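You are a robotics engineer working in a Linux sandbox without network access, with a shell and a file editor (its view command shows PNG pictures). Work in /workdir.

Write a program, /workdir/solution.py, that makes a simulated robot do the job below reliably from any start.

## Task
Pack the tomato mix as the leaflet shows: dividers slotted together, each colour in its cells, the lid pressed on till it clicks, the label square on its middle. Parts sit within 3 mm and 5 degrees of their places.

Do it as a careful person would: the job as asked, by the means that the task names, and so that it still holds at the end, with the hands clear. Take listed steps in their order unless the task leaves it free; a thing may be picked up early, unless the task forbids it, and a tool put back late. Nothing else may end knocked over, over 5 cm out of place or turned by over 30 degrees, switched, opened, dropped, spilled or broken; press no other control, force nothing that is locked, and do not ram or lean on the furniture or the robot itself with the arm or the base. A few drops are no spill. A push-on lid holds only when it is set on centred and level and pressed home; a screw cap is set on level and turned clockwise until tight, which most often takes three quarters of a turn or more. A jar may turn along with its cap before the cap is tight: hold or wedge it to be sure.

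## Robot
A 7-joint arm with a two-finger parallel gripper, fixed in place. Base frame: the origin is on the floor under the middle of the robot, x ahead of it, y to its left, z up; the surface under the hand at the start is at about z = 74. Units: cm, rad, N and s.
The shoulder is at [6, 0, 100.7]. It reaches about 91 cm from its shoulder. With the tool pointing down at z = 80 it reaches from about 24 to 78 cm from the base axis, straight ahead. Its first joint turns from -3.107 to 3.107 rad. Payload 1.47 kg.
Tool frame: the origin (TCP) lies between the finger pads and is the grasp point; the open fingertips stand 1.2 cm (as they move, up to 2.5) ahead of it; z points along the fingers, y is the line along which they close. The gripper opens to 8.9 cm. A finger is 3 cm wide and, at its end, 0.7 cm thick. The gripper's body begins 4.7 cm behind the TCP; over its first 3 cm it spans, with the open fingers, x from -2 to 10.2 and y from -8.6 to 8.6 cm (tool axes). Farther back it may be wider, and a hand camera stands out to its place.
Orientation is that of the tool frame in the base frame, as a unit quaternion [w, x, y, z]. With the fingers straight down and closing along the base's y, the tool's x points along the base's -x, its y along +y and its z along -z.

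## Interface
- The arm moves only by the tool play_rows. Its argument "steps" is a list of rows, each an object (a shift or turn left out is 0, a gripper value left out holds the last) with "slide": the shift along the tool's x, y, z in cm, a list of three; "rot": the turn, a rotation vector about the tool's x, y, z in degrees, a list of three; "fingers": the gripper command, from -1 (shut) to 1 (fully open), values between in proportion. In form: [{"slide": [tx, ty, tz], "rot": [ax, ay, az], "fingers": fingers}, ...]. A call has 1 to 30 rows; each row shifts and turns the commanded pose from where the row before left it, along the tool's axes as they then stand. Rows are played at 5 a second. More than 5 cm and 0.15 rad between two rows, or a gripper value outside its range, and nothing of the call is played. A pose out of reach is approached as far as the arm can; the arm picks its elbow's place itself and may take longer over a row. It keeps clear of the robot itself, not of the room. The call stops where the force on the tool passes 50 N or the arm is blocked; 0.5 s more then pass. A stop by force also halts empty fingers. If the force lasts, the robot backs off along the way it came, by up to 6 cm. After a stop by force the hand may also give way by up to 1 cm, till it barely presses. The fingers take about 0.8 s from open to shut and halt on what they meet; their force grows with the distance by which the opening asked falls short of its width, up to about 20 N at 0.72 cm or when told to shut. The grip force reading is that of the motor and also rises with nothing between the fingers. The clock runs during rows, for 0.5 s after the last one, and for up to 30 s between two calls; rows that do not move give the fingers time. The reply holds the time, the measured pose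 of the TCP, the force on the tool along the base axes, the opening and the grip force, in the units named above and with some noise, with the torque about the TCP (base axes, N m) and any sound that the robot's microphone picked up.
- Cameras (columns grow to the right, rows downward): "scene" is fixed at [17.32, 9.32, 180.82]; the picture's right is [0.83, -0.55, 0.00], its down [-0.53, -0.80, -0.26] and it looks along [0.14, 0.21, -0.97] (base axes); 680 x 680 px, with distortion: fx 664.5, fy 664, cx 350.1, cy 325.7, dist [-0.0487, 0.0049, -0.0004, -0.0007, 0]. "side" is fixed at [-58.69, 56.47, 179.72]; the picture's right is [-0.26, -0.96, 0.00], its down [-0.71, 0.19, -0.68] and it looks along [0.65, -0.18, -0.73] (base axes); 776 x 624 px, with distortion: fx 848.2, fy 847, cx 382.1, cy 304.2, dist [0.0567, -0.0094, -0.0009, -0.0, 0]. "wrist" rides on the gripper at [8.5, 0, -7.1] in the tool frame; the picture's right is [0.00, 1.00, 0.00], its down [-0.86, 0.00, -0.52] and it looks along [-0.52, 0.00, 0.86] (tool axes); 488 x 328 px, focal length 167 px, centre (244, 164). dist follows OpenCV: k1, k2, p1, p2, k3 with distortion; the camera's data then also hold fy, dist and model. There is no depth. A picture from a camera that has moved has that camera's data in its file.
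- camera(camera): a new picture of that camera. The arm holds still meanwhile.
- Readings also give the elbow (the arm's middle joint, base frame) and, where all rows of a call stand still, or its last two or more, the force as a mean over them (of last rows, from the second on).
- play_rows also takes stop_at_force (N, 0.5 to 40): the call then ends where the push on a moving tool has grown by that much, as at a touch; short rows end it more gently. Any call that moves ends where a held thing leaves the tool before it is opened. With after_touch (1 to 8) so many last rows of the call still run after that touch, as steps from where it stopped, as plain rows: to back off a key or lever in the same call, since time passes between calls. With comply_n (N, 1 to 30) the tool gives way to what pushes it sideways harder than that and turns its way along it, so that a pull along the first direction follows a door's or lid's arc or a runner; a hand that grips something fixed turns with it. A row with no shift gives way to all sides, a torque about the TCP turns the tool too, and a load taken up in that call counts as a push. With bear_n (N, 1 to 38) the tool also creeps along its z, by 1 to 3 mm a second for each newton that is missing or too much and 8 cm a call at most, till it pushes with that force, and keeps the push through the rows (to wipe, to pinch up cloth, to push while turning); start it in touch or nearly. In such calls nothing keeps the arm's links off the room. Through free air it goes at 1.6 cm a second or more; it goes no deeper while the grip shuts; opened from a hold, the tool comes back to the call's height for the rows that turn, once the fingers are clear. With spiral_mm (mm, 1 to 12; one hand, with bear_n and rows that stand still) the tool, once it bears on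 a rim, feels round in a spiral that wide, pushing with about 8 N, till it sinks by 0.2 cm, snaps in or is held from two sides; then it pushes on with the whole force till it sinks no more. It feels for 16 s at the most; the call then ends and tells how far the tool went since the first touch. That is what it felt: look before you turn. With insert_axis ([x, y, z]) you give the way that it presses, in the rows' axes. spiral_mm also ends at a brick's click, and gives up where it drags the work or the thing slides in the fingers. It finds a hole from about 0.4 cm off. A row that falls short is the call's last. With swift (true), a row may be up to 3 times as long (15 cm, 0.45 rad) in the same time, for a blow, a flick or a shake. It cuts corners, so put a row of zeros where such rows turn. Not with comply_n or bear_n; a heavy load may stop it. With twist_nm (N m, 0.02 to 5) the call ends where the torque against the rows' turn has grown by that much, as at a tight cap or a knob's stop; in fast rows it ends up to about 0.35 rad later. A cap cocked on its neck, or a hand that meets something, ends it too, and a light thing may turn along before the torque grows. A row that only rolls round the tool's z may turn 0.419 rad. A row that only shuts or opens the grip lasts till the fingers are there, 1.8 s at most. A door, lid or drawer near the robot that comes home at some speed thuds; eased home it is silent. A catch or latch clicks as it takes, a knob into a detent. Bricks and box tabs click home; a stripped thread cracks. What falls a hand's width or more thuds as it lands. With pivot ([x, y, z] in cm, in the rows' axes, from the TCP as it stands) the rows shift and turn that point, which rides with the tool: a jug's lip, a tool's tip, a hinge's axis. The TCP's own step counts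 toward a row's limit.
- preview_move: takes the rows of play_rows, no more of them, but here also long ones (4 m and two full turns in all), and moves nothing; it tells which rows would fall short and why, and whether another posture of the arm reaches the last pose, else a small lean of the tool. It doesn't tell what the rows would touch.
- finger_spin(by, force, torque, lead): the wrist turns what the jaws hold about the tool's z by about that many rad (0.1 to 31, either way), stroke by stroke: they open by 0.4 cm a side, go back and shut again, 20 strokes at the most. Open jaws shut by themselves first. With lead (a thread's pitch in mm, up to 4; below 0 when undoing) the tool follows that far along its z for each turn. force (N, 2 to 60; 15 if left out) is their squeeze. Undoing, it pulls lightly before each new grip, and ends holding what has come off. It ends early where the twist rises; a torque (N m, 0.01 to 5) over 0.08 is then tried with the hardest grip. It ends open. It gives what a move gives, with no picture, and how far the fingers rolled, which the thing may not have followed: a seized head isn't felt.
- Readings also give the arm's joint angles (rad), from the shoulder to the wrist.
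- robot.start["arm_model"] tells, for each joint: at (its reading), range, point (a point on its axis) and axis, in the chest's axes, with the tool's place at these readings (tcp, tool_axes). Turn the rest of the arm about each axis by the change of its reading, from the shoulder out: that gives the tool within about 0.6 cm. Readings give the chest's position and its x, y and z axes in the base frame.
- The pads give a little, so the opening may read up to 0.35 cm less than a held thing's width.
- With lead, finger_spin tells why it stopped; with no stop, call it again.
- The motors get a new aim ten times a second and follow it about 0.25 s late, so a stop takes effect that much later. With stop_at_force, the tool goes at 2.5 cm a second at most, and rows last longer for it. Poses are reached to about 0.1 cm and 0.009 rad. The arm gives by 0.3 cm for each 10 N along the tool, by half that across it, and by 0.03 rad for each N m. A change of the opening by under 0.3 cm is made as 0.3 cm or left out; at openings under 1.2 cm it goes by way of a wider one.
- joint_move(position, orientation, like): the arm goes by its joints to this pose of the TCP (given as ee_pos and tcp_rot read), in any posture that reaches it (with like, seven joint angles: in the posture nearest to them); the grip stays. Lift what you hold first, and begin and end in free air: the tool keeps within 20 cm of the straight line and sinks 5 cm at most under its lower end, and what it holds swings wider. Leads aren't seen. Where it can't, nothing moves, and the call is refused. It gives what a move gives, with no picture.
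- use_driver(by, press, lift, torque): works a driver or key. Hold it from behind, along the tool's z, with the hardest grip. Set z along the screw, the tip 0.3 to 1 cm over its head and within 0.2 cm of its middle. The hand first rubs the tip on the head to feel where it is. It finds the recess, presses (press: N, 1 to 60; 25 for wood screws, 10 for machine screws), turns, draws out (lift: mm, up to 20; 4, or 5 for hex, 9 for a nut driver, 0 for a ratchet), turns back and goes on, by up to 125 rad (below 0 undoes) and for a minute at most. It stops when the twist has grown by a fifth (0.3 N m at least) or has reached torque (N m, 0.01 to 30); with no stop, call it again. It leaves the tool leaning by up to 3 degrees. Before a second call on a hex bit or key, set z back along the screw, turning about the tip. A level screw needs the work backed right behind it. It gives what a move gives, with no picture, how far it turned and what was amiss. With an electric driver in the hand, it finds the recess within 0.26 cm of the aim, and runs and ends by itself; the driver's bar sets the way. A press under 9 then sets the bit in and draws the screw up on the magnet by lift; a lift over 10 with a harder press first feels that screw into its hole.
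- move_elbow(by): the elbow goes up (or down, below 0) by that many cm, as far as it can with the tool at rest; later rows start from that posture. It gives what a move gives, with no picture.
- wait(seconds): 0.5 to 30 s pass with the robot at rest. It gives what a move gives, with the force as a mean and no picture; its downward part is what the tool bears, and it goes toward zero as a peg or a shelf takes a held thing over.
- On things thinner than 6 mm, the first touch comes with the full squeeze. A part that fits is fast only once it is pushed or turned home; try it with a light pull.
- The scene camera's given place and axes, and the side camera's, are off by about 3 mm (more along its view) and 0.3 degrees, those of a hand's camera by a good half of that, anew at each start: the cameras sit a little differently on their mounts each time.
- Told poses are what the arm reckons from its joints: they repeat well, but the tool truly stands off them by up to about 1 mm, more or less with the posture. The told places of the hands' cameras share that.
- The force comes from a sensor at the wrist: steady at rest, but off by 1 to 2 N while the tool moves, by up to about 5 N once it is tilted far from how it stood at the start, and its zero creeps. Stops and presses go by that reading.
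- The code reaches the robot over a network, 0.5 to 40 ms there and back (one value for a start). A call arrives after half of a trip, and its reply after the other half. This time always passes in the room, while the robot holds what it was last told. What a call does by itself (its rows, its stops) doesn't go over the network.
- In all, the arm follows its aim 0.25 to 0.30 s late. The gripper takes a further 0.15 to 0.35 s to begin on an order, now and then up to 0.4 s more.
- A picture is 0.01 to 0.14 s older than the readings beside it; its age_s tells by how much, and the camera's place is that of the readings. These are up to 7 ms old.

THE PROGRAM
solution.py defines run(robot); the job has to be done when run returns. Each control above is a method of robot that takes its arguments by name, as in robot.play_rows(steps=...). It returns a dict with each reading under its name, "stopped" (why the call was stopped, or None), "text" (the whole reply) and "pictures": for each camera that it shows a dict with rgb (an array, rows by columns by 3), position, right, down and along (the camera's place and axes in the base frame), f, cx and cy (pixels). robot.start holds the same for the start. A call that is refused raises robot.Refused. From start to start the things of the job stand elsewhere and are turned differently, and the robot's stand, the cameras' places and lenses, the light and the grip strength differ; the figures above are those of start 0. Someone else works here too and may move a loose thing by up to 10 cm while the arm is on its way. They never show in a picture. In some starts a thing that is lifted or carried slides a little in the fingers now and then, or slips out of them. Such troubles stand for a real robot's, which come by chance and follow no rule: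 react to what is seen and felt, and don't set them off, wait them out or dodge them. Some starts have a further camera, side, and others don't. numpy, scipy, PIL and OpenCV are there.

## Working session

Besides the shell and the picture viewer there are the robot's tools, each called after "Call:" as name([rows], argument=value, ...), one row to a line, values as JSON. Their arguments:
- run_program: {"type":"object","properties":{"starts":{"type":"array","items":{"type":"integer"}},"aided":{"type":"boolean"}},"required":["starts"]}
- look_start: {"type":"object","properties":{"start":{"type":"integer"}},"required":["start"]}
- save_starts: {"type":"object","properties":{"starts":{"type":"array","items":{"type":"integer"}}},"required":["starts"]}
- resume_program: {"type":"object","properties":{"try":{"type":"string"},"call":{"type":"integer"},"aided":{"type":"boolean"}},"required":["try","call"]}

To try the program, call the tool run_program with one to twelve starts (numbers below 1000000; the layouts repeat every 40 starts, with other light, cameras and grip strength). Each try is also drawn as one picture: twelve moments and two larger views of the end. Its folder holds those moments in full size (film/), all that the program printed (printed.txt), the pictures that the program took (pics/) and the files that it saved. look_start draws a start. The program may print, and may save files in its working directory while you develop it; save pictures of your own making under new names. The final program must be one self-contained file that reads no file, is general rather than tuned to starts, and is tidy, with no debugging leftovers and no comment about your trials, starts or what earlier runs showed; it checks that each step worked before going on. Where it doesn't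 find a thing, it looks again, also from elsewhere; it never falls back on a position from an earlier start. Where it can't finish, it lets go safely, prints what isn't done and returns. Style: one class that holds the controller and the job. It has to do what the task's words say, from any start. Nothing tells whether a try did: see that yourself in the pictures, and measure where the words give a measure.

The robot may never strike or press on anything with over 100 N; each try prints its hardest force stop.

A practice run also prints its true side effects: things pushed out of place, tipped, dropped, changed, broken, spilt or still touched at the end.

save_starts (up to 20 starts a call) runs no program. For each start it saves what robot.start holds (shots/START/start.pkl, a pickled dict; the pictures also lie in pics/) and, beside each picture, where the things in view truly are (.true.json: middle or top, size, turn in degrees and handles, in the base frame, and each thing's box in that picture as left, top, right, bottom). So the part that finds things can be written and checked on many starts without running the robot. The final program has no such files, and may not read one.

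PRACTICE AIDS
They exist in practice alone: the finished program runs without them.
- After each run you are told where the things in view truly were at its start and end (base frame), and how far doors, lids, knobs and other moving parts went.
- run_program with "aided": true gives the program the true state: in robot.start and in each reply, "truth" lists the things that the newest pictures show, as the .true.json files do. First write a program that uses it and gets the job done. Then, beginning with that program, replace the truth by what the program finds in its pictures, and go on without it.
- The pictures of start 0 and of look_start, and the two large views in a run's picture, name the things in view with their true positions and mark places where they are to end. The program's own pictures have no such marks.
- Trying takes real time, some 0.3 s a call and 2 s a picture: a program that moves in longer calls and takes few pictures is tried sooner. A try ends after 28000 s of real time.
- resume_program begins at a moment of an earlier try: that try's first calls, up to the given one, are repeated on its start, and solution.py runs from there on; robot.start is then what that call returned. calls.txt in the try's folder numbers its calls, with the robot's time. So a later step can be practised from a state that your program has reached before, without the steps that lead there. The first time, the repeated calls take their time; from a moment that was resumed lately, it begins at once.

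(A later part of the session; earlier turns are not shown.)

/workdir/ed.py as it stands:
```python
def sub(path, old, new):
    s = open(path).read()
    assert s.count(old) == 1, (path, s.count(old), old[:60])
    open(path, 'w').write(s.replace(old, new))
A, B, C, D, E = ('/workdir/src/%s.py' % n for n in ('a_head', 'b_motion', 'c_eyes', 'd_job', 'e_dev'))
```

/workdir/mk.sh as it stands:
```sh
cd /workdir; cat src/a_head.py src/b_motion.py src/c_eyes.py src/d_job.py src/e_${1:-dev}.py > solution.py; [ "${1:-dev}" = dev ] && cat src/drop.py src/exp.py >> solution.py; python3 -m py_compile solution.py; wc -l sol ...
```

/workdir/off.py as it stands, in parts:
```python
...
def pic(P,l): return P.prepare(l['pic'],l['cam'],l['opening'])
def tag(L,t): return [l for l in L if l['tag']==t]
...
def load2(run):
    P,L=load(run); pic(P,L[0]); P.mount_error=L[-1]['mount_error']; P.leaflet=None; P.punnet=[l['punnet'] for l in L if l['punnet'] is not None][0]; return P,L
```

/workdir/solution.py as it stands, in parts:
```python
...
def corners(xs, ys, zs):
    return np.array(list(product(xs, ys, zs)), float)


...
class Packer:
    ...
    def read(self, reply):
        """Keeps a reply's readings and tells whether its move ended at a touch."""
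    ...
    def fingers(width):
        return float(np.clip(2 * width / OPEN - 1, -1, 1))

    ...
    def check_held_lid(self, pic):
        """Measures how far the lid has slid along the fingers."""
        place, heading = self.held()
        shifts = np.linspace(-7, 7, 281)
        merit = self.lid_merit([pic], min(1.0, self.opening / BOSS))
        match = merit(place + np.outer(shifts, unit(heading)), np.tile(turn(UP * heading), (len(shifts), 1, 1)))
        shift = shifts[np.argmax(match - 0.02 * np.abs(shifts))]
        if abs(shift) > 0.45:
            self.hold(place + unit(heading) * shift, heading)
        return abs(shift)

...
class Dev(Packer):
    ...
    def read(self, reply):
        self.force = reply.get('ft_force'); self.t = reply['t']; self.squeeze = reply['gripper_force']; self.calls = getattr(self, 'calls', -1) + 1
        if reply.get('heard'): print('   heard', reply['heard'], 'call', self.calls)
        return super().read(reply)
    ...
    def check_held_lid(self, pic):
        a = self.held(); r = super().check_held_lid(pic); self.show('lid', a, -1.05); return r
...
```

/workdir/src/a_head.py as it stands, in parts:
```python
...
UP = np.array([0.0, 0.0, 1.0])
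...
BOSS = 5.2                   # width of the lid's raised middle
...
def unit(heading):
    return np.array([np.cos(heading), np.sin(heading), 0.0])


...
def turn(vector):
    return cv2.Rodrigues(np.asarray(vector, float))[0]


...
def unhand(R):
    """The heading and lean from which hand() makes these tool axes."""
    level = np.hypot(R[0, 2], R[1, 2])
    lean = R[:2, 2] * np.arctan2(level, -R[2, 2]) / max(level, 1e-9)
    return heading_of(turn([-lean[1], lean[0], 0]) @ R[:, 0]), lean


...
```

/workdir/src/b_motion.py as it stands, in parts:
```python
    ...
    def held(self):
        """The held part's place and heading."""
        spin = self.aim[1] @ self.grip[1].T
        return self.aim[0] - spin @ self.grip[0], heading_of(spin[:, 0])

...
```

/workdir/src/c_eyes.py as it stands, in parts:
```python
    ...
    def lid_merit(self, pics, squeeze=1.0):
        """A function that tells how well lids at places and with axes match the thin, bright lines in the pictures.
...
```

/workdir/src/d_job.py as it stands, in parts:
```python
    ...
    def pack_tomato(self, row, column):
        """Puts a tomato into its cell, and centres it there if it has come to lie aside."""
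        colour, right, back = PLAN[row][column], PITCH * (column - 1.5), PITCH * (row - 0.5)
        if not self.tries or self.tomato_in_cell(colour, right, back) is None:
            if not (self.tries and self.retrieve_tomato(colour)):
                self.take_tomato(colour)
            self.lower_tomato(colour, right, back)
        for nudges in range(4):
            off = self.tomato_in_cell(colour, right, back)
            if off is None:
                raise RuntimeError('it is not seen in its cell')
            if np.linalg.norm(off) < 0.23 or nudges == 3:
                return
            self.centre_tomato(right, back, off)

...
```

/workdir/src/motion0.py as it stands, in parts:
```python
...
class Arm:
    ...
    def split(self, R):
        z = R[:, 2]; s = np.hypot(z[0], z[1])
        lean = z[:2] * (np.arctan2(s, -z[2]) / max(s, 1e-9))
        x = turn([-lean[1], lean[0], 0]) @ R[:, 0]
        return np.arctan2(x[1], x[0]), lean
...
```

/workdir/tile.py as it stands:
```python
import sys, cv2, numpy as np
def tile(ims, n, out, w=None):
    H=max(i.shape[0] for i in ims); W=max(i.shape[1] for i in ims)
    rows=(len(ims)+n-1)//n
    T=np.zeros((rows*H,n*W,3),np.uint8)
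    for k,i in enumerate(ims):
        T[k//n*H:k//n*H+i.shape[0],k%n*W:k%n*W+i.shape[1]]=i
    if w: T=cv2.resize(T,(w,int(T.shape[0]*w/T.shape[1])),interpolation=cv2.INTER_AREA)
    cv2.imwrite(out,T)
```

Call:
resume_program(try="065_start67", call=115, aided=true)

```text
start 67: the program ran to its end; ended at 530 s after 281 calls; force stops 0; side effects: none; picture: runs/068_start67/film.png
truly, at the start (base frame, cm): long divider middle [53.8, 20.8, 76.1], turned -42.0 degrees; short divider middle [45.9, 11.9, 76.1], turned -42.0 degrees; short divider middle [48.5, 14.8, 76.1], turned -42.0 degrees; short divider middle [51.2, 17.8, 76.1], turned -42.0 degrees; cocktail tomato middle [17.1, 58.8, 76.0], turned -137.0 degrees; cocktail tomato middle [22.5, 73.0, 76.0], turned -90.0 degrees; cocktail tomato middle [7.5, 59.2, 76.0], turned -43.0 degrees; cocktail tomato middle [22.1, 63.4, 76.0], turned 4.0 degrees; cocktail tomato middle [27.1, 68.0, 76.0], turned 51.0 degrees; cocktail tomato middle [12.5, 63.8, 76.0], turned 98.0 degrees; cocktail tomato middle [17.5, 68.4, 76.0], turned 145.0 degrees; cocktail tomato middle [12.1, 54.2, 76.0], turned -168.0 degrees; tomato label middle [7.3, 75.1, 81.0], turned -32.0 degrees; domed lid middle [70.5, 36.8, 75.0], turned -97.0 degrees; pulp tray middle [17.3, 63.6, 74.7], turned -47.0 degrees; narrow label dispenser middle [10.3, 79.9, 77.6], turned -32.0 degrees
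truly, at the end (base frame, cm): long divider middle [33.9, 44.7, 76.5], turned 135.0 degrees; short divider middle [37.3, 41.3, 76.5], turned 45.0 degrees; short divider middle [34.0, 44.7, 76.5], turned 45.0 degrees; short divider middle [30.5, 48.2, 76.5], turned 45.0 degrees; cocktail tomato middle [27.3, 48.1, 76.6], turned -168.0 degrees; cocktail tomato middle [40.8, 41.3, 76.6], turned -125.0 degrees; cocktail tomato middle [30.4, 51.6, 76.6], turned -89.0 degrees; cocktail tomato middle [37.2, 37.7, 76.6], turned -27.0 degrees; cocktail tomato middle [33.7, 41.4, 76.6], turned 21.0 degrees; cocktail tomato middle [34.0, 48.0, 76.6], turned 57.0 degrees; cocktail tomato middle [37.3, 44.7, 76.6], turned 112.0 degrees; cocktail tomato middle [30.7, 44.7, 76.6], turned 153.0 degrees; tomato label middle [7.3, 75.1, 81.0], turned -32.0 degrees; domed lid middle [70.5, 36.8, 75.0], turned -97.0 degrees; cell punnet middle [33.9, 44.7, 76.6], turned -45.0 degrees; divider rack middle [49.9, 16.3, 74.7], turned -42.0 degrees
.26] true (0.41 0.28    centre_tomato touch 0.21 g0.3 f0.9 z77.96 NUDGE seen [0.01 0.25] true (0.12 0.28    centre_tomato touch 0.15 g0.4 f1.1 z77.89 (0.13 -0.01 z76.6 y13 t0)
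 7N NUDGE seen [-0.08 -0.61] true (-0.01 -0.5   centre_tomato touch 0.27 g0.4 f0.4 z78.03 NUDGE seen [-0.08 -0.31] true (-0.01 -0.2 g2.8 f2.8 z77.85 (-0.08 -0.05 z76.6 y-23 t0)
 8N NUDGE seen [0.3  0.06] true (0.28 0.04  g0.7 f2.8 z77.84 (0.07 0.11 z76.6 y10 t0)

t 530.4 calls 396 [115, 149, 178, 207, 247, 287, 327, 367]
```

```bash
cd /workdir; grep -v '^ *$' runs/068_start67/printed.txt | sed 's/centre_tomato touch/T/g; s/  */ /g; s/NUDGE/\n   /g' | cut -c1-200
```

```text
 6N 
    seen [0.27 0.02] true (0.42 -0.01 T 0.21 g0.1 f0.2 z77.96 (0.13 0.13 z76.6 y-33 t0)
 6N 
    seen [0.04 0.42] true (0.07 0.49 T 0.25 g0.1 f0.7 z78.03 (0.14 0.13 z76.6 y18 t0)
 8N 
    seen [-0.23 -0.27] true (-0.20 -0.3 T 0.23 g0.4 f0.6 z77.97 (-0.27 -0.14 z76.6 y-24 t0)
 6N 
    seen [ 0.29 -0.37] true (0.38 -0.46 T 0.26 g0.4 f0.4 z78.02 
    seen [ 0.24 -0.11] true (0.38 -0.18 g1.5 f3.2 z77.85 (0.10 -0.18 z76.6 y19 t0)
 8N 
    seen [-0.44 -0.18] true (-0.52 0.04 T 0.25 g0.3 f0.3 z78.00 
    seen [-0.07 -0.22] true (-0.16 -0.0 g1.4 f2.4 z77.84 (-0.02 -0.03 z76.6 y-43 t0)
 8N 
    seen [0.31 0.26] true (0.41 0.28 T 0.21 g0.3 f0.9 z77.96 
    seen [0.01 0.25] true (0.12 0.28 T 0.15 g0.4 f1.1 z77.89 (0.13 -0.01 z76.6 y13 t0)
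 7N 
    seen [-0.08 -0.61] true (-0.01 -0.5 T 0.27 g0.4 f0.4 z78.03 
    seen [-0.08 -0.31] true (-0.01 -0.2 g2.8 f2.8 z77.85 (-0.08 -0.05 z76.6 y-23 t0)
 8N 
    seen [0.3 0.06] true (0.28 0.04 g0.7 f2.8 z77.84 (0.07 0.11 z76.6 y10 t0)
t 530.4 calls 396 [115, 149, 178, 207, 247, 287, 327, 367]
```

```bash
cd /workdir; python3 - <<'E'
from ed import *
sub(D,"if np.linalg.norm(off) < 0.23 or nudges == 3:","if np.linalg.norm(off) < 0.2 or nudges == 3:")
E
cat > t_lid2.py <<'E'
from off import *
np.set_printoptions(precision=2,suppress=True,linewidth=150)
rows=[]
for d in sorted(glob.glob('runs/064*')+glob.glob('runs/065*')):
    P,L=load2(d[5:])
    for l in tag(L,'close_punnet')+tag(L,'lift_lid'):
        if l['grip'] is None: continue
        P.grip=l['grip']; P.aim=(l['p'],l['R']); place,h=P.held(); p=pic(P,l)
        c=[t for t in l['truth'] if t['name']=='domed lid']
        if not c: continue
        t=(np.array(c[0]['centre'])-UP*1.05-place)@turn(UP*h)
        merit=P.lid_merit([p],min(1,l['opening']/BOSS))
        S=np.linspace(-7,7,281); Z=np.linspace(-1.2,0.3,16)
        M=np.array([merit(place+np.outer(S,unit(h))+UP*z,np.tile(turn(UP*h),(len(S),1,1))) for z in Z])
        s1=S[np.argmax(M[12]-.02*np.abs(S))]
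        k=np.unravel_index(np.argmax(M-.02*np.abs(S)-.03*np.abs(Z)[:,None]),M.shape)
        rows.append([t[0],t[2],s1,S[k[1]],Z[k[0]],M[k],M[12].max(),np.degrees(np.linalg.norm(unhand(l['R'])[1])),c[0]['tilt']])
        r=rows[-1]
        if max(abs(r[0]),abs(r[1]),abs(r[2]),abs(r[3]),abs(r[4]))>.3: print(d[5:],l['tag'],np.array(r))
R=np.array(rows); print(len(R),'1D',(R[:,2]-R[:,0]).mean(),(R[:,2]-R[:,0]).std(),'2D',(R[:,3]-R[:,0]).mean(),(R[:,3]-R[:,0]).std(),(R[:,4]-R[:,1]).mean(),(R[:,4]-R[:,1]).std())
E
python3 t_lid2.py
```

```text
064_start81 close_punnet [ 0.03 -0.05 -0.15  0.1  -1.2   0.51  0.43 20.19  0.  ]
064_start81 lift_lid [-0.05 -0.09 -0.1   0.2  -0.7   0.52  0.47 20.02  0.  ]
064_start87 close_punnet [-0.08  0.04 -0.35 -0.35  0.    0.55  0.55  0.16  0.  ]
064_start88 lift_lid [ 0.07 -0.13 -0.15  0.15 -0.5   0.42  0.37 45.28  0.  ]
064_start92 close_punnet [-0.19 -0.13  0.05  0.   -0.6   0.55  0.52  0.    0.  ]
064_start94 lift_lid [ 0.16 -0.09 -0.2   0.4  -1.1   0.4   0.31 44.85  0.  ]
064_start95 close_punnet [-0.19 -0.03 -0.45 -0.45  0.1   0.56  0.54  0.26  0.  ]
065_start58 lift_lid [ 0.23 -0.58 -0.45  0.1  -0.8   0.32  0.29 50.18  1.  ]
065_start59 close_punnet [-0.07  0.01  0.05  0.   -0.4   0.51  0.48  0.26  0.  ]
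065_start61 close_punnet [ 0.03 -0.09 -0.25 -0.25 -0.5   0.5   0.46  0.26  0.  ]
065_start65 close_punnet [ 0.21 -0.51  1.    0.3  -0.6   0.62  0.47  9.76  0.  ]
065_start66 close_punnet [ 0.08 -0.08  0.35 -0.05 -0.3   0.61  0.57 10.27  0.  ]
57 1D -0.0001359802140087707 0.20259269014729556 2D 0.006881563645640325 0.14019601780691782 -0.1607318382223816 0.2249029036086939
```

```bash
cd /workdir; python3 - <<'E'
from ed import *
sub(D,'''        """Measures how far the lid has slid along the fingers."""
        place, heading = self.held()
        shifts = np.linspace(-7, 7, 281)
        merit = self.lid_merit([pic], min(1.0, self.opening / BOSS))
        match = merit(place + np.outer(shifts, unit(heading)), np.tile(turn(UP * heading), (len(shifts), 1, 1)))
        shift = shifts[np.argmax(match - 0.02 * np.abs(shifts))]
''','''        """Measures how far the lid has slid along the fingers. It may also have sunk in them."""
        place, heading = self.held()
        slides, axes = corners(np.linspace(-7, 7, 281), (0,), np.linspace(0, -0.9, 7)), turn(UP * heading)
        merit = self.lid_merit([pic], min(1.0, self.opening / BOSS))
        match = merit(place + slides @ axes.T, np.tile(axes, (len(slides), 1, 1)))
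        shift = slides[np.argmax(match - np.abs(slides) @ [0.02, 0, 0.03]), 0]
''')
E
cat > t_lid3.py <<'E'
from off import *
import time
np.set_printoptions(precision=2,suppress=True,linewidth=150)
rows=[]
for d in sorted(glob.glob('runs/06[0-5]*')):
    try: P,L=load2(d[5:])
    except Exception as e: continue
    for l in tag(L,'close_punnet')+tag(L,'lift_lid'):
        if l['grip'] is None: continue
        P.grip=l['grip']; P.aim=(l['p'],l['R']); place,h=P.held(); p=pic(P,l); P.opening=l['opening']
        c=[t for t in l['truth'] if t['name']=='domed lid']
        if not c: continue
        t0=time.time(); P.check_held_lid(p); dt=time.time()-t0
        t=(np.array(c[0]['centre'])-UP*1.05-place)@turn(UP*h); e=(np.array(c[0]['centre'])-UP*1.05-P.held()[0])@turn(UP*h)
        rows.append([t[0],e[0],dt])
        if max(abs(t[0]),abs(e[0]))>.35: print(d[5:],l['tag'],t,e[0].round(2),c[0]['tilt'])
R=np.array(rows); print(len(R),R.std(0),R[:,2].max())
E
python3 t_lid3.py; sh mk.sh run; python3 - <<'E'
import re,ast
s=open('/workdir/solution.py').read()
print('long lines',[i+1 for i,l in enumerate(s.split('\n')) if len(l)>120])
t=ast.parse(s)
names=[x.id for n in t.body if isinstance(n,ast.Assign) for tg in n.targets for x in ast.walk(tg) if isinstance(x,ast.Name)]
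names+=[n.name for n in ast.walk(t) if isinstance(n,ast.FunctionDef)]
print('unused',[n for n in names if len(re.findall(r'\b%s\b'%n,s))<2])
attrs=set(re.findall(r'self\.(\w+)',s)); print('once',[a for a in attrs if len(re.findall(r'\b%s\b'%a,s))<2])
print(re.findall(r'.*(?:truth|start \d|trial|debug|open\().*',s))
E
python3 -m pyflakes solution.py 2>&1 | head
```

```text
57 [0.12 0.12 0.  ] 0.025492191314697266
1635 solution.py
long lines []
unused ['__init__']
once []
[]
python3.13: No module named pyflakes
```

Call:
run_program(starts=[100,101,102,103,104,105,106,107,108,109,110,111])

```text
start 100: the program ran to its end; ended at 503 s after 369 calls; force stops 0; side effects: none; picture: runs/069_start100/film.png
truly, at the start (base frame, cm): long divider middle [54.3, 20.1, 76.1], turned -56.0 degrees; short divider middle [44.4, 13.4, 76.1], turned -56.0 degrees; short divider middle [47.7, 15.6, 76.1], turned -56.0 degrees; short divider middle [51.0, 17.9, 76.1], turned -56.0 degrees; cocktail tomato middle [17.9, 55.2, 76.0], turned -143.0 degrees; cocktail tomato middle [24.7, 68.8, 76.0], turned -96.0 degrees; cocktail tomato middle [8.4, 56.6, 76.0], turned -49.0 degrees; cocktail tomato middle [23.3, 59.3, 76.0], turned -2.0 degrees; cocktail tomato middle [28.8, 63.4, 76.0], turned 45.0 degrees; cocktail tomato middle [13.8, 60.7, 76.0], turned 92.0 degrees; cocktail tomato middle [19.3, 64.7, 76.0], turned 139.0 degrees; cocktail tomato middle [12.4, 51.1, 76.0], turned -174.0 degrees; tomato label middle [6.4, 71.0, 81.0], turned -53.0 degrees; domed lid middle [79.2, 35.2, 75.0], turned 39.0 degrees; pulp tray middle [18.6, 60.0, 74.7], turned -53.0 degrees; cell punnet middle [37.5, 41.0, 76.6], turned -45.0 degrees
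truly, at the end (base frame, cm): long divider middle [37.5, 41.2, 76.5], turned 135.0 degrees; short divider middle [34.0, 44.6, 76.5], turned 45.0 degrees; short divider middle [37.5, 41.2, 76.5], turned 45.0 degrees; short divider middle [40.9, 37.8, 76.5], turned 45.0 degrees; cocktail tomato middle [30.7, 44.6, 76.6], turned -169.0 degrees; cocktail tomato middle [44.3, 37.7, 76.6], turned -129.0 degrees; cocktail tomato middle [34.1, 48.0, 76.6], turned -96.0 degrees; cocktail tomato middle [40.9, 34.4, 76.6], turned -25.0 degrees; cocktail tomato middle [37.5, 37.9, 76.6], turned 17.0 degrees; cocktail tomato middle [37.5, 44.5, 76.6], turned 51.0 degrees; cocktail tomato middle [40.9, 41.2, 76.6], turned 107.0 degrees; cocktail tomato middle [34.0, 41.3, 76.6], turned 154.0 degrees; tomato label middle [37.5, 41.2, 80.0], turned -45.0 degrees; domed lid middle [37.5, 41.2, 79.0], turned 135.0 degrees; cell punnet middle [37.5, 41.2, 76.6], turned -45.0 degrees; divider rack middle [49.3, 16.7, 74.7], turned -56.0 degrees
The tomato mix is packed.

start 101: the program ran to its end; ended at 453 s after 332 calls; force stops 0; side effects: none; picture: runs/069_start101/film.png
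truly, at the start (base frame, cm): long divider middle [43.6, -32.7, 76.1], turned -112.0 degrees; short divider middle [32.5, -28.2, 76.1], turned -112.0 degrees; short divider middle [36.2, -29.7, 76.1], turned -112.0 degrees; short divider middle [39.9, -31.2, 76.1], turned -112.0 degrees; cocktail tomato middle [39.7, 20.1, 76.0], turned -178.0 degrees; cocktail tomato middle [53.1, 27.3, 76.0], turned -131.0 degrees; cocktail tomato middle [32.7, 26.7, 76.0], turned -84.0 degrees; cocktail tomato middle [46.5, 20.3, 76.0], turned -37.0 degrees; cocktail tomato middle [53.3, 20.5, 76.0], turned 10.0 degrees; cocktail tomato middle [39.5, 26.9, 76.0], turned 57.0 degrees; cocktail tomato middle [46.3, 27.1, 76.0], turned 104.0 degrees; cocktail tomato middle [32.9, 19.9, 76.0], turned 151.0 degrees; tomato label middle [39.0, 42.0, 81.0], turned -118.0 degrees; domed lid middle [65.5, -35.6, 75.0], turned 175.0 degrees; divider rack middle [38.1, -30.5, 74.7], turned -112.0 degrees; cell punnet middle [45.5, -2.5, 76.6], turned -90.0 degrees
truly, at the end (base frame, cm): long divider middle [45.6, -2.5, 76.5], turned -90.0 degrees; short divider middle [45.6, -7.3, 76.5], turned 0.0 degrees; short divider middle [45.6, -2.5, 76.5], turned 0.0 degrees; short divider middle [45.7, 2.4, 76.5], turned 0.0 degrees; cocktail tomato middle [43.3, 4.7, 76.6], turned 146.0 degrees; cocktail tomato middle [48.0, -9.6, 76.6], turned -161.0 degrees; cocktail tomato middle [48.0, 4.8, 76.6], turned -131.0 degrees; cocktail tomato middle [43.2, -9.6, 76.6], turned -70.0 degrees; cocktail tomato middle [43.3, -4.9, 76.6], turned -13.0 degrees; cocktail tomato middle [48.0, -0.1, 76.6], turned 18.0 degrees; cocktail tomato middle [48.1, -4.9, 76.6], turned 75.0 degrees; cocktail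 tomato middle [43.2, -0.1, 76.6], turned 108.0 degrees; tomato label middle [45.8, -2.4, 80.0], turned -90.0 degrees; domed lid middle [45.6, -2.5, 79.0], turned 90.0 degrees; cell punnet middle [45.6, -2.5, 76.6], turned -90.0 degrees; pulp tray middle [43.0, 23.6, 74.7], turned -88.0 degrees
The tomato mix is packed.

start 102: the program ran to its end; ended at 486 s after 351 calls; force stops 0; side effects: none; picture: runs/069_start102/film.png
truly, at the start (base frame, cm): long divider middle [52.2, 20.5, 76.1], turned -46.0 degrees; short divider middle [43.6, 12.1, 76.1], turned -46.0 degrees; short divider middle [46.5, 14.9, 76.1], turned -46.0 degrees; short divider middle [49.3, 17.7, 76.1], turned -46.0 degrees; cocktail tomato middle [16.4, 51.6, 76.0], turned -131.0 degrees; cocktail tomato middle [20.1, 66.3, 76.0], turned -84.0 degrees; cocktail tomato middle [6.8, 50.9, 76.0], turned -37.0 degrees; cocktail tomato middle [20.8, 56.7, 76.0], turned 10.0 degrees; cocktail tomato middle [25.3, 61.9, 76.0], turned 57.0 degrees; cocktail tomato middle [11.2, 56.0, 76.0], turned 104.0 degrees; cocktail tomato middle [15.7, 61.2, 76.0], turned 151.0 degrees; cocktail tomato middle [11.9, 46.4, 76.0], turned -162.0 degrees; tomato label middle [20.3, 76.0, 81.0], turned -46.0 degrees; domed lid middle [55.7, 46.5, 75.0], turned -55.0 degrees; cell punnet middle [37.5, 41.0, 76.6], turned -45.0 degrees; divider rack middle [47.9, 16.3, 74.7], turned -46.0 degrees
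truly, at the end (base frame, cm): long divider middle [37.5, 41.1, 76.5], turned 135.0 degrees; short divider middle [40.9, 37.7, 76.5], turned 45.0 degrees; short divider middle [34.1, 44.6, 76.5], turned 45.0 degrees; short divider middle [37.5, 41.1, 76.5], turned 45.0 degrees; cocktail tomato middle [30.8, 44.6, 76.6], turned -168.0 degrees; cocktail tomato middle [44.3, 37.7, 76.6], turned -117.0 degrees; cocktail tomato middle [34.1, 47.9, 76.6], turned -81.0 degrees; cocktail tomato middle [40.8, 34.3, 76.6], turned -24.0 degrees; cocktail tomato middle [37.5, 37.7, 76.6], turned 30.0 degrees; cocktail tomato middle [37.4, 44.5, 76.6], turned 65.0 degrees; cocktail tomato middle [40.9, 41.2, 76.6], turned 119.0 degrees; cocktail tomato middle [34.0, 41.2, 76.6], turned 157.0 degrees; tomato label middle [37.5, 41.1, 80.0], turned -45.0 degrees; domed lid middle [37.5, 41.2, 79.0], turned -45.0 degrees; cell punnet middle [37.5, 41.2, 76.6], turned -45.0 degrees; divider rack middle [47.7, 16.1, 74.7], turned -46.0 degrees
The tomato mix is packed.

start 103: the program ran to its end; ended at 525 s after 378 calls; force stops 0; side effects: none; picture: runs/069_start103/film.png
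truly, at the start (base frame, cm): long divider middle [69.1, 14.6, 76.1], turned -60.0 degrees; short divider middle [58.7, 8.6, 76.1], turned -60.0 degrees; short divider middle [62.2, 10.6, 76.1], turned -60.0 degrees; short divider middle [65.7, 12.6, 76.1], turned -60.0 degrees; cocktail tomato middle [30.7, 47.3, 76.0], turned -134.0 degrees; cocktail tomato middle [35.2, 61.8, 76.0], turned -87.0 degrees; cocktail tomato middle [21.1, 47.1, 76.0], turned -40.0 degrees; cocktail tomato middle [35.4, 52.2, 76.0], turned 7.0 degrees; cocktail tomato middle [40.1, 57.0, 76.0], turned 54.0 degrees; cocktail tomato middle [25.8, 52.0, 76.0], turned 101.0 degrees; cocktail tomato middle [30.5, 56.9, 76.0], turned 148.0 degrees; cocktail tomato middle [26.0, 42.4, 76.0], turned -165.0 degrees; tomato label middle [15.7, 57.8, 81.0], turned -30.0 degrees; domed lid middle [68.7, 32.9, 75.0], turned 134.0 degrees; narrow label dispenser middle [18.5, 62.8, 77.6], turned -30.0 degrees; pulp tray middle [30.6, 52.1, 74.7], turned -44.0 degrees
truly, at the end (base frame, cm): long divider middle [44.6, 34.0, 76.5], turned -45.0 degrees; short divider middle [41.2, 37.5, 76.5], turned 45.0 degrees; short divider middle [44.6, 34.1, 76.5], turned 45.0 degrees; short divider middle [48.0, 30.6, 76.5], turned 45.0 degrees; cocktail tomato middle [37.9, 37.4, 76.6], turned -153.0 degrees; cocktail tomato middle [51.4, 30.6, 76.6], turned -103.0 degrees; cocktail tomato middle [41.3, 40.8, 76.6], turned -61.0 degrees; cocktail tomato middle [47.9, 27.3, 76.6], turned -10.0 degrees; cocktail tomato middle [44.7, 30.6, 76.6], turned 46.0 degrees; cocktail tomato middle [44.6, 37.5, 76.6], turned 82.0 degrees; cocktail tomato middle [48.0, 33.9, 76.6], turned 124.0 degrees; cocktail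 tomato middle [41.3, 34.0, 76.6], turned 176.0 degrees; tomato label middle [44.6, 34.0, 80.0], turned -45.0 degrees; domed lid middle [44.6, 34.0, 79.0], turned 135.0 degrees; cell punnet middle [44.6, 34.0, 76.6], turned -45.0 degrees; pulp tray middle [30.6, 52.1, 74.7], turned -44.0 degrees
lid: it slipped out of the fingers
label: it slipped out of the fingers
The tomato mix is packed.

start 104: the program ran to its end; ended at 454 s after 332 calls; force stops 0; side effects: none; picture: runs/069_start104/film.png
truly, at the start (base frame, cm): long divider middle [56.0, 12.0, 76.1], turned -42.0 degrees; short divider middle [47.9, 3.0, 76.1], turned -42.0 degrees; short divider middle [50.6, 6.0, 76.1], turned -42.0 degrees; short divider middle [53.3, 9.0, 76.1], turned -42.0 degrees; cocktail tomato middle [22.5, 39.5, 76.0], turned -141.0 degrees; cocktail tomato middle [28.7, 53.4, 76.0], turned -94.0 degrees; cocktail tomato middle [12.9, 40.4, 76.0], turned -47.0 degrees; cocktail tomato middle [27.8, 43.8, 76.0], turned 0.0 degrees; cocktail tomato middle [33.0, 48.1, 76.0], turned 47.0 degrees; cocktail tomato middle [18.2, 44.7, 76.0], turned 94.0 degrees; cocktail tomato middle [23.5, 49.1, 76.0], turned 141.0 degrees; cocktail tomato middle [17.3, 35.2, 76.0], turned -172.0 degrees; tomato label middle [7.8, 52.8, 81.0], turned -23.0 degrees; domed lid middle [63.4, 25.3, 75.0], turned -136.0 degrees; cell punnet middle [41.0, 30.4, 76.6], turned -45.0 degrees; pulp tray middle [23.0, 44.3, 74.7], turned -51.0 degrees
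truly, at the end (base frame, cm): long divider middle [41.1, 30.6, 76.5], turned -45.0 degrees; short divider middle [37.7, 34.0, 76.5], turned 45.0 degrees; short divider middle [41.1, 30.6, 76.5], turned 45.0 degrees; short divider middle [44.5, 27.2, 76.5], turned 45.0 degrees; cocktail tomato middle [34.3, 34.0, 76.6], turned -165.0 degrees; cocktail tomato middle [47.8, 27.2, 76.6], turned -115.0 degrees; cocktail tomato middle [37.6, 37.3, 76.6], turned -81.0 degrees; cocktail tomato middle [44.5, 23.9, 76.6], turned -21.0 degrees; cocktail tomato middle [41.2, 27.2, 76.6], turned 34.0 degrees; cocktail tomato middle [41.0, 34.0, 76.6], turned 65.0 degrees; cocktail tomato middle [44.6, 30.6, 76.6], turned 118.0 degrees; cocktail tomato middle [37.7, 30.6, 76.6], turned 159.0 degrees; tomato label middle [41.1, 30.7, 80.0], turned -45.0 degrees; domed lid middle [41.1, 30.6, 79.0], turned 135.0 degrees; cell punnet middle [41.1, 30.6, 76.6], turned -45.0 degrees; pulp tray middle [23.0, 44.3, 74.7], turned -51.0 degrees
The tomato mix is packed.

start 105: the program ran to its end; ended at 742 s after 544 calls; force stops 0; side effects: none; picture: runs/069_start105/film.png
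truly, at the start (base frame, cm): long divider middle [61.6, 25.8, 76.1], turned -58.0 degrees; short divider middle [51.4, 19.4, 76.1], turned -58.0 degrees; short divider middle [54.8, 21.5, 76.1], turned -58.0 degrees; short divider middle [58.2, 23.6, 76.1], turned -58.0 degrees; cocktail tomato middle [26.6, 56.5, 76.0], turned -136.0 degrees; cocktail tomato middle [31.6, 70.9, 76.0], turned -89.0 degrees; cocktail tomato middle [17.0, 56.6, 76.0], turned -42.0 degrees; cocktail tomato middle [31.5, 61.2, 76.0], turned 5.0 degrees; cocktail tomato middle [36.3, 66.0, 76.0], turned 52.0 degrees; cocktail tomato middle [21.9, 61.4, 76.0], turned 99.0 degrees; cocktail tomato middle [26.7, 66.1, 76.0], turned 146.0 degrees; cocktail tomato middle [21.7, 51.8, 76.0], turned -167.0 degrees; tomato label middle [13.1, 69.9, 81.0], turned -23.0 degrees; domed lid middle [70.2, 33.3, 75.0], turned 131.0 degrees; pulp tray middle [26.7, 61.3, 74.7], turned -46.0 degrees
truly, at the end (base frame, cm): long divider middle [44.6, 48.3, 76.5], turned 135.0 degrees; short divider middle [48.0, 44.9, 76.5], turned 45.0 degrees; short divider middle [41.1, 51.8, 76.5], turned 45.0 degrees; short divider middle [44.5, 48.3, 76.5], turned 45.0 degrees; cocktail tomato middle [37.7, 51.8, 76.6], turned -166.0 degrees; cocktail tomato middle [51.4, 44.8, 76.6], turned -113.0 degrees; cocktail tomato middle [41.2, 55.2, 76.6], turned -74.0 degrees; cocktail tomato middle [47.9, 41.5, 76.6], turned -21.0 degrees; cocktail tomato middle [44.6, 44.9, 76.6], turned 33.0 degrees; cocktail tomato middle [44.6, 51.8, 76.6], turned 70.0 degrees; cocktail tomato middle [48.0, 48.3, 76.6], turned 115.0 degrees; cocktail tomato middle [41.2, 48.3, 76.6], turned 164.0 degrees; tomato label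 middle [44.7, 48.3, 80.0], turned -45.0 degrees; domed lid middle [44.5, 48.3, 79.0], turned -45.0 degrees; cell punnet middle [44.5, 48.3, 76.6], turned -45.0 degrees; divider rack middle [56.4, 22.5, 74.7], turned -58.0 degrees
label: it is not square on the middle of the lid
label: it is not square on the middle of the lid
label: it is not square on the middle of the lid
label: it is not square on the middle of the lid
label: it is not square on the middle of the lid
label: it is not square on the middle of the lid
label: it is not square on the middle of the lid
label: it is not square on the middle of the lid
label: it is not square on the middle of the lid
Not done: label

start 106: the program ran to its end; ended at 519 s after 377 calls; force stops 0; side effects: none; picture: runs/069_start106/film.png
truly, at the start (base frame, cm): long divider middle [75.7, 21.5, 76.1], turned -65.0 degrees; short divider middle [64.8, 16.4, 76.1], turned -65.0 degrees; short divider middle [68.4, 18.1, 76.1], turned -65.0 degrees; short divider middle [72.0, 19.8, 76.1], turned -65.0 degrees; cocktail tomato middle [31.2, 53.6, 76.0], turned -136.0 degrees; cocktail tomato middle [36.3, 67.9, 76.0], turned -89.0 degrees; cocktail tomato middle [21.6, 53.8, 76.0], turned -42.0 degrees; cocktail tomato middle [36.1, 58.3, 76.0], turned 5.0 degrees; cocktail tomato middle [41.0, 63.0, 76.0], turned 52.0 degrees; cocktail tomato middle [26.5, 58.5, 76.0], turned 99.0 degrees; cocktail tomato middle [31.4, 63.2, 76.0], turned 146.0 degrees; cocktail tomato middle [26.3, 48.9, 76.0], turned -167.0 degrees; tomato label middle [7.3, 63.3, 81.0], turned -73.0 degrees; domed lid middle [61.6, 45.5, 75.0], turned 133.0 degrees; divider rack middle [70.2, 18.9, 74.7], turned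 -65.0 degrees
truly, at the end (base frame, cm): long divider middle [44.7, 41.0, 76.5], turned 135.0 degrees; short divider middle [41.4, 44.4, 76.5], turned 45.0 degrees; short divider middle [44.8, 41.0, 76.5], turned 45.0 degrees; short divider middle [48.1, 37.6, 76.5], turned 45.0 degrees; cocktail tomato middle [38.0, 44.5, 76.6], turned -157.0 degrees; cocktail tomato middle [51.5, 37.6, 76.6], turned -107.0 degrees; cocktail tomato middle [41.2, 47.8, 76.6], turned -66.0 degrees; cocktail tomato middle [48.2, 34.2, 76.6], turned -14.0 degrees; cocktail tomato middle [44.8, 37.7, 76.6], turned 39.0 degrees; cocktail tomato middle [44.8, 44.4, 76.6], turned 78.0 degrees; cocktail tomato middle [48.2, 41.1, 76.6], turned 118.0 degrees; cocktail tomato middle [41.4, 41.1, 76.6], turned 163.0 degrees; tomato label middle [44.8, 41.0, 80.0], turned -45.0 degrees; domed lid middle [44.8, 41.0, 79.0], turned -45.0 degrees; cell punnet middle [44.8, 41.0, 76.6], turned -45.0 degrees; pulp tray middle [31.3, 58.4, 74.7], turned -46.0 degrees
The tomato mix is packed.

start 107: the program ran to its end; ended at 650 s after 445 calls; force stops 0; side effects: none; picture: runs/069_start107/film.png
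truly, at the start (base frame, cm): long divider middle [53.8, 20.8, 76.1], turned -42.0 degrees; short divider middle [45.9, 11.9, 76.1], turned -42.0 degrees; short divider middle [48.5, 14.8, 76.1], turned -42.0 degrees; short divider middle [51.2, 17.8, 76.1], turned -42.0 degrees; cocktail tomato middle [17.1, 58.8, 76.0], turned -137.0 degrees; cocktail tomato middle [22.5, 73.0, 76.0], turned -90.0 degrees; cocktail tomato middle [7.5, 59.2, 76.0], turned -43.0 degrees; cocktail tomato middle [22.1, 63.4, 76.0], turned 4.0 degrees; cocktail tomato middle [27.1, 68.0, 76.0], turned 51.0 degrees; cocktail tomato middle [12.5, 63.8, 76.0], turned 98.0 degrees; cocktail tomato middle [17.5, 68.4, 76.0], turned 145.0 degrees; cocktail tomato middle [12.1, 54.2, 76.0], turned -168.0 degrees; tomato label middle [7.3, 75.1, 81.0], turned -32.0 degrees; domed lid middle [70.5, 36.8, 75.0], turned -97.0 degrees; cell punnet middle [33.9, 44.6, 76.6], turned -45.0 degrees
truly, at the end (base frame, cm): long divider middle [34.1, 44.6, 76.5], turned 135.0 degrees; short divider middle [37.5, 41.1, 76.5], turned 45.0 degrees; short divider middle [30.7, 48.0, 76.5], turned 45.0 degrees; short divider middle [34.1, 44.6, 76.5], turned 45.0 degrees; cocktail tomato middle [27.3, 48.0, 76.6], turned -169.0 degrees; cocktail tomato middle [40.8, 41.2, 76.6], turned -125.0 degrees; cocktail tomato middle [30.7, 51.4, 76.6], turned -89.0 degrees; cocktail tomato middle [37.6, 37.9, 76.6], turned -27.0 degrees; cocktail tomato middle [34.3, 41.1, 76.6], turned 21.0 degrees; cocktail tomato middle [34.1, 47.9, 76.6], turned 57.0 degrees; cocktail tomato middle [37.5, 44.6, 76.6], turned 113.0 degrees; cocktail tomato middle [30.7, 44.6, 76.6], turned 153.0 degrees; tomato label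 middle [34.2, 44.7, 80.0], turned -45.0 degrees; domed lid middle [34.1, 44.6, 79.0], turned -45.0 degrees; cell punnet middle [34.1, 44.6, 76.6], turned -45.0 degrees; pulp tray middle [17.3, 63.6, 74.7], turned -47.0 degrees
short divider 3: it slipped out of the fingers
short divider 3: it slipped out of the fingers
The tomato mix is packed.

start 108: the program ran to its end; ended at 484 s after 351 calls; force stops 0; side effects: none; picture: runs/069_start108/film.png
truly, at the start (base frame, cm): long divider middle [58.6, 8.2, 76.1], turned -42.0 degrees; short divider middle [50.6, -0.7, 76.1], turned -42.0 degrees; short divider middle [53.3, 2.2, 76.1], turned -42.0 degrees; short divider middle [55.9, 5.2, 76.1], turned -42.0 degrees; cocktail tomato middle [20.8, 42.3, 76.0], turned -128.0 degrees; cocktail tomato middle [23.8, 57.2, 76.0], turned -81.0 degrees; cocktail tomato middle [11.2, 41.2, 76.0], turned -34.0 degrees; cocktail tomato middle [25.0, 47.7, 76.0], turned 13.0 degrees; cocktail tomato middle [29.2, 53.0, 76.0], turned 60.0 degrees; cocktail tomato middle [15.4, 46.5, 76.0], turned 107.0 degrees; cocktail tomato middle [19.6, 51.9, 76.0], turned 154.0 degrees; cocktail tomato middle [16.6, 37.0, 76.0], turned -159.0 degrees; tomato label middle [8.0, 62.7, 81.0], turned -70.0 degrees; domed lid middle [82.1, 20.8, 75.0], turned -119.0 degrees; pulp tray middle [20.2, 47.1, 74.7], turned -38.0 degrees; narrow label dispenser middle [13.3, 64.6, 77.6], turned -70.0 degrees
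truly, at the end (base frame, cm): long divider middle [41.2, 30.4, 76.5], turned -45.0 degrees; short divider middle [37.7, 33.9, 76.5], turned 45.0 degrees; short divider middle [41.2, 30.5, 76.5], turned 45.0 degrees; short divider middle [44.6, 27.0, 76.5], turned 45.0 degrees; cocktail tomato middle [34.3, 34.0, 76.6], turned -155.0 degrees; cocktail tomato middle [47.9, 27.1, 76.6], turned -106.0 degrees; cocktail tomato middle [37.7, 37.3, 76.6], turned -68.0 degrees; cocktail tomato middle [44.5, 23.7, 76.6], turned -11.0 degrees; cocktail tomato middle [41.1, 27.2, 76.6], turned 43.0 degrees; cocktail tomato middle [41.1, 34.0, 76.6], turned 76.0 degrees; cocktail tomato middle [44.5, 30.5, 76.6], turned 119.0 degrees; cocktail tomato middle [37.8, 30.5, 76.6], turned 172.0 degrees; tomato label middle [41.1, 30.5, 80.0], turned -45.0 degrees; domed lid middle [41.1, 30.5, 79.0], turned 135.0 degrees; cell punnet middle [41.1, 30.5, 76.6], turned -45.0 degrees; pulp tray middle [20.2, 47.1, 74.7], turned -38.0 degrees
lid: the fingers missed it
The tomato mix is packed.

start 109: the program ran to its end; ended at 464 s after 342 calls; force stops 0; side effects: none; picture: runs/069_start109/film.png
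truly, at the start (base frame, cm): long divider middle [43.8, -33.2, 76.1], turned -100.0 degrees; short divider middle [32.0, -31.1, 76.1], turned -100.0 degrees; short divider middle [35.9, -31.8, 76.1], turned -100.0 degrees; short divider middle [39.8, -32.5, 76.1], turned -100.0 degrees; cocktail tomato middle [41.9, 17.9, 76.0], turned 176.0 degrees; cocktail tomato middle [55.9, 23.7, 76.0], turned -137.0 degrees; cocktail tomato middle [35.6, 25.2, 76.0], turned -90.0 degrees; cocktail tomato middle [48.6, 17.4, 76.0], turned -43.0 degrees; cocktail tomato middle [55.4, 16.9, 76.0], turned 4.0 degrees; cocktail tomato middle [42.4, 24.7, 76.0], turned 51.0 degrees; cocktail tomato middle [49.2, 24.2, 76.0], turned 98.0 degrees; cocktail tomato middle [35.1, 18.5, 76.0], turned 145.0 degrees; tomato label middle [50.6, 37.2, 81.0], turned -94.0 degrees; domed lid middle [58.0, -33.1, 75.0], turned -92.0 degrees; narrow label dispenser middle [56.3, 36.9, 77.6], turned -94.0 degrees; pulp tray middle [45.5, 21.1, 74.7], turned -94.0 degrees
truly, at the end (base frame, cm): long divider middle [45.6, -2.6, 76.5], turned -90.0 degrees; short divider middle [45.6, 2.3, 76.5], turned 0.0 degrees; short divider middle [45.6, -2.6, 76.5], turned 0.0 degrees; short divider middle [45.7, -7.4, 76.5], turned 0.0 degrees; cocktail tomato middle [43.2, 4.6, 76.6], turned 142.0 degrees; cocktail tomato middle [48.1, -9.8, 76.6], turned -163.0 degrees; cocktail tomato middle [48.1, 4.6, 76.6], turned -133.0 degrees; cocktail tomato middle [43.2, -9.8, 76.6], turned -69.0 degrees; cocktail tomato middle [43.3, -5.2, 76.6], turned -14.0 degrees; cocktail tomato middle [48.1, -0.3, 76.6], turned 16.0 degrees; cocktail tomato middle [48.1, -5.0, 76.6], turned 74.0 degrees; cocktail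 tomato middle [43.3, -0.2, 76.6], turned 106.0 degrees; tomato label middle [45.7, -2.6, 80.0], turned -90.0 degrees; domed lid middle [45.6, -2.6, 79.0], turned -90.0 degrees; cell punnet middle [45.6, -2.6, 76.6], turned -90.0 degrees; pulp tray middle [45.5, 21.1, 74.7], turned -94.0 degrees
The tomato mix is packed.

start 110: the program ran to its end; ended at 458 s after 333 calls; force stops 0; side effects: none; picture: runs/069_start110/film.png
truly, at the start (base frame, cm): long divider middle [44.9, -27.4, 76.1], turned -119.0 degrees; short divider middle [34.3, -21.6, 76.1], turned -119.0 degrees; short divider middle [37.8, -23.5, 76.1], turned -119.0 degrees; short divider middle [41.3, -25.5, 76.1], turned -119.0 degrees; cocktail tomato middle [40.8, 20.6, 76.0], turned -177.0 degrees; cocktail tomato middle [54.1, 28.0, 76.0], turned -130.0 degrees; cocktail tomato middle [33.7, 27.1, 76.0], turned -83.0 degrees; cocktail tomato middle [47.6, 20.9, 76.0], turned -36.0 degrees; cocktail tomato middle [54.4, 21.2, 76.0], turned 11.0 degrees; cocktail tomato middle [40.5, 27.4, 76.0], turned 58.0 degrees; cocktail tomato middle [47.3, 27.7, 76.0], turned 105.0 degrees; cocktail tomato middle [34.0, 20.3, 76.0], turned 152.0 degrees; tomato label middle [54.5, 43.7, 81.0], turned -97.0 degrees; domed lid middle [64.7, -21.8, 75.0], turned 121.0 degrees; pulp tray middle [44.0, 24.1, 74.7], turned -87.0 degrees; cell punnet middle [45.5, 2.5, 76.6], turned -90.0 degrees
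truly, at the end (base frame, cm): long divider middle [45.7, 2.4, 76.5], turned 90.0 degrees; short divider middle [45.7, -2.5, 76.5], turned 0.0 degrees; short divider middle [45.7, 2.3, 76.5], turned 0.0 degrees; short divider middle [45.7, 7.2, 76.5], turned 0.0 degrees; cocktail tomato middle [43.3, 9.5, 76.6], turned 148.0 degrees; cocktail tomato middle [48.1, -4.9, 76.6], turned -161.0 degrees; cocktail tomato middle [48.1, 9.5, 76.6], turned -128.0 degrees; cocktail tomato middle [43.2, -4.8, 76.6], turned -67.0 degrees; cocktail tomato middle [43.2, -0.1, 76.6], turned -11.0 degrees; cocktail tomato middle [48.1, 4.6, 76.6], turned 19.0 degrees; cocktail tomato middle [48.1, -0.1, 76.6], turned 74.0 degrees; cocktail tomato middle [43.4, 4.8, 76.6], turned 113.0 degrees; tomato label middle [45.8, 2.3, 80.0], turned -90.0 degrees; domed lid middle [45.7, 2.3, 79.0], turned -90.0 degrees; cell punnet middle [45.7, 2.3, 76.6], turned -90.0 degrees; pulp tray middle [44.0, 24.1, 74.7], turned -87.0 degrees
The tomato mix is packed.

start 111: the program ran to its end; ended at 483 s after 348 calls; force stops 0; side effects: none; picture: runs/069_start111/film.png
truly, at the start (base frame, cm): long divider middle [26.5, -60.2, 76.1], turned -132.0 degrees; short divider middle [17.6, -52.2, 76.1], turned -132.0 degrees; short divider middle [20.6, -54.9, 76.1], turned -132.0 degrees; short divider middle [23.5, -57.6, 76.1], turned -132.0 degrees; cocktail tomato middle [58.3, -24.6, 76.0], turned 140.0 degrees; cocktail tomato middle [73.1, -28.0, 76.0], turned -173.0 degrees; cocktail tomato middle [57.4, -15.0, 76.0], turned -126.0 degrees; cocktail tomato middle [63.6, -28.9, 76.0], turned -79.0 degrees; cocktail tomato middle [68.8, -33.2, 76.0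], turned -32.0 degrees; cocktail tomato middle [62.7, -19.3, 76.0], turned 15.0 degrees; cocktail tomato middle [67.9, -23.7, 76.0], turned 62.0 degrees; cocktail tomato middle [53.1, -20.3, 76.0], turned 109.0 degrees; tomato label middle [86.2, -20.1, 81.0], turned -163.0 degrees; domed lid middle [32.8, -80.2, 75.0], turned -62.0 degrees; pulp tray middle [63.1, -24.1, 74.7], turned -130.0 degrees; cell punnet middle [48.1, -44.5, 76.6], turned -135.0 degrees
truly, at the end (base frame, cm): long divider middle [48.3, -44.6, 76.5], turned -135.0 degrees; short divider middle [51.7, -41.2, 76.5], turned -45.0 degrees; short divider middle [44.9, -48.0, 76.5], turned -45.0 degrees; short divider middle [48.3, -44.6, 76.5], turned -45.0 degrees; cocktail tomato middle [51.7, -37.8, 76.6], turned 122.0 degrees; cocktail tomato middle [44.8, -51.3, 76.6], turned 172.0 degrees; cocktail tomato middle [55.1, -41.2, 76.6], turned -148.0 degrees; cocktail tomato middle [41.5, -48.0, 76.6], turned -96.0 degrees; cocktail tomato middle [44.8, -44.6, 76.6], turned -42.0 degrees; cocktail tomato middle [51.8, -44.6, 76.6], turned -5.0 degrees; cocktail tomato middle [48.3, -48.1, 76.6], turned 36.0 degrees; cocktail tomato middle [48.4, -41.3, 76.6], turned 90.0 degrees; tomato label middle [48.4, -44.6, 80.0], turned -133.0 degrees; domed lid middle [48.3, -44.6, 79.0], turned -135.0 degrees; cell punnet middle [48.3, -44.6, 76.6], turned -135.0 degrees; pulp tray middle [63.1, -24.1, 74.7], turned -130.0 degrees
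The tomato mix is packed.
```

```bash
cd /workdir; ls runs/069_start105 runs/069_start105/film | head -40; ls runs/069_start105/pics | tail -24; echo; tail -5 runs/069_start103/calls.txt; wc -l solution.py; tail -3 solution.py
```

```text
runs/069_start105:
calls.txt
film
film.png
pics
printed.txt
solution.py

runs/069_start105/film:
00_0s.png
01_32s.png
02_59s.png
03_97s.png
04_135s.png
05_191s.png
06_238s.png
07_330s.png
08_454s.png
09_591s.png
10_658s.png
11_742s.png
456_wrist.json
456_wrist.png
472_wrist.json
472_wrist.png
480_wrist.json
480_wrist.png
496_wrist.json
496_wrist.png
503_wrist.json
503_wrist.png
520_wrist.json
520_wrist.png
527_wrist.json
527_wrist.png
544_wrist.json
544_wrist.png
551_wrist.json
551_wrist.png
568_wrist.json
568_wrist.png
575_wrist.json
575_wrist.png
592_wrist.json
592_wrist.png

374 519.8 s play_rows
375 520.5 s play_rows
376 523.9 s play_rows
377 524.9 s wait
378 524.9 s camera
1635 solution.py

def run(robot):
    Packer(robot).run()
```

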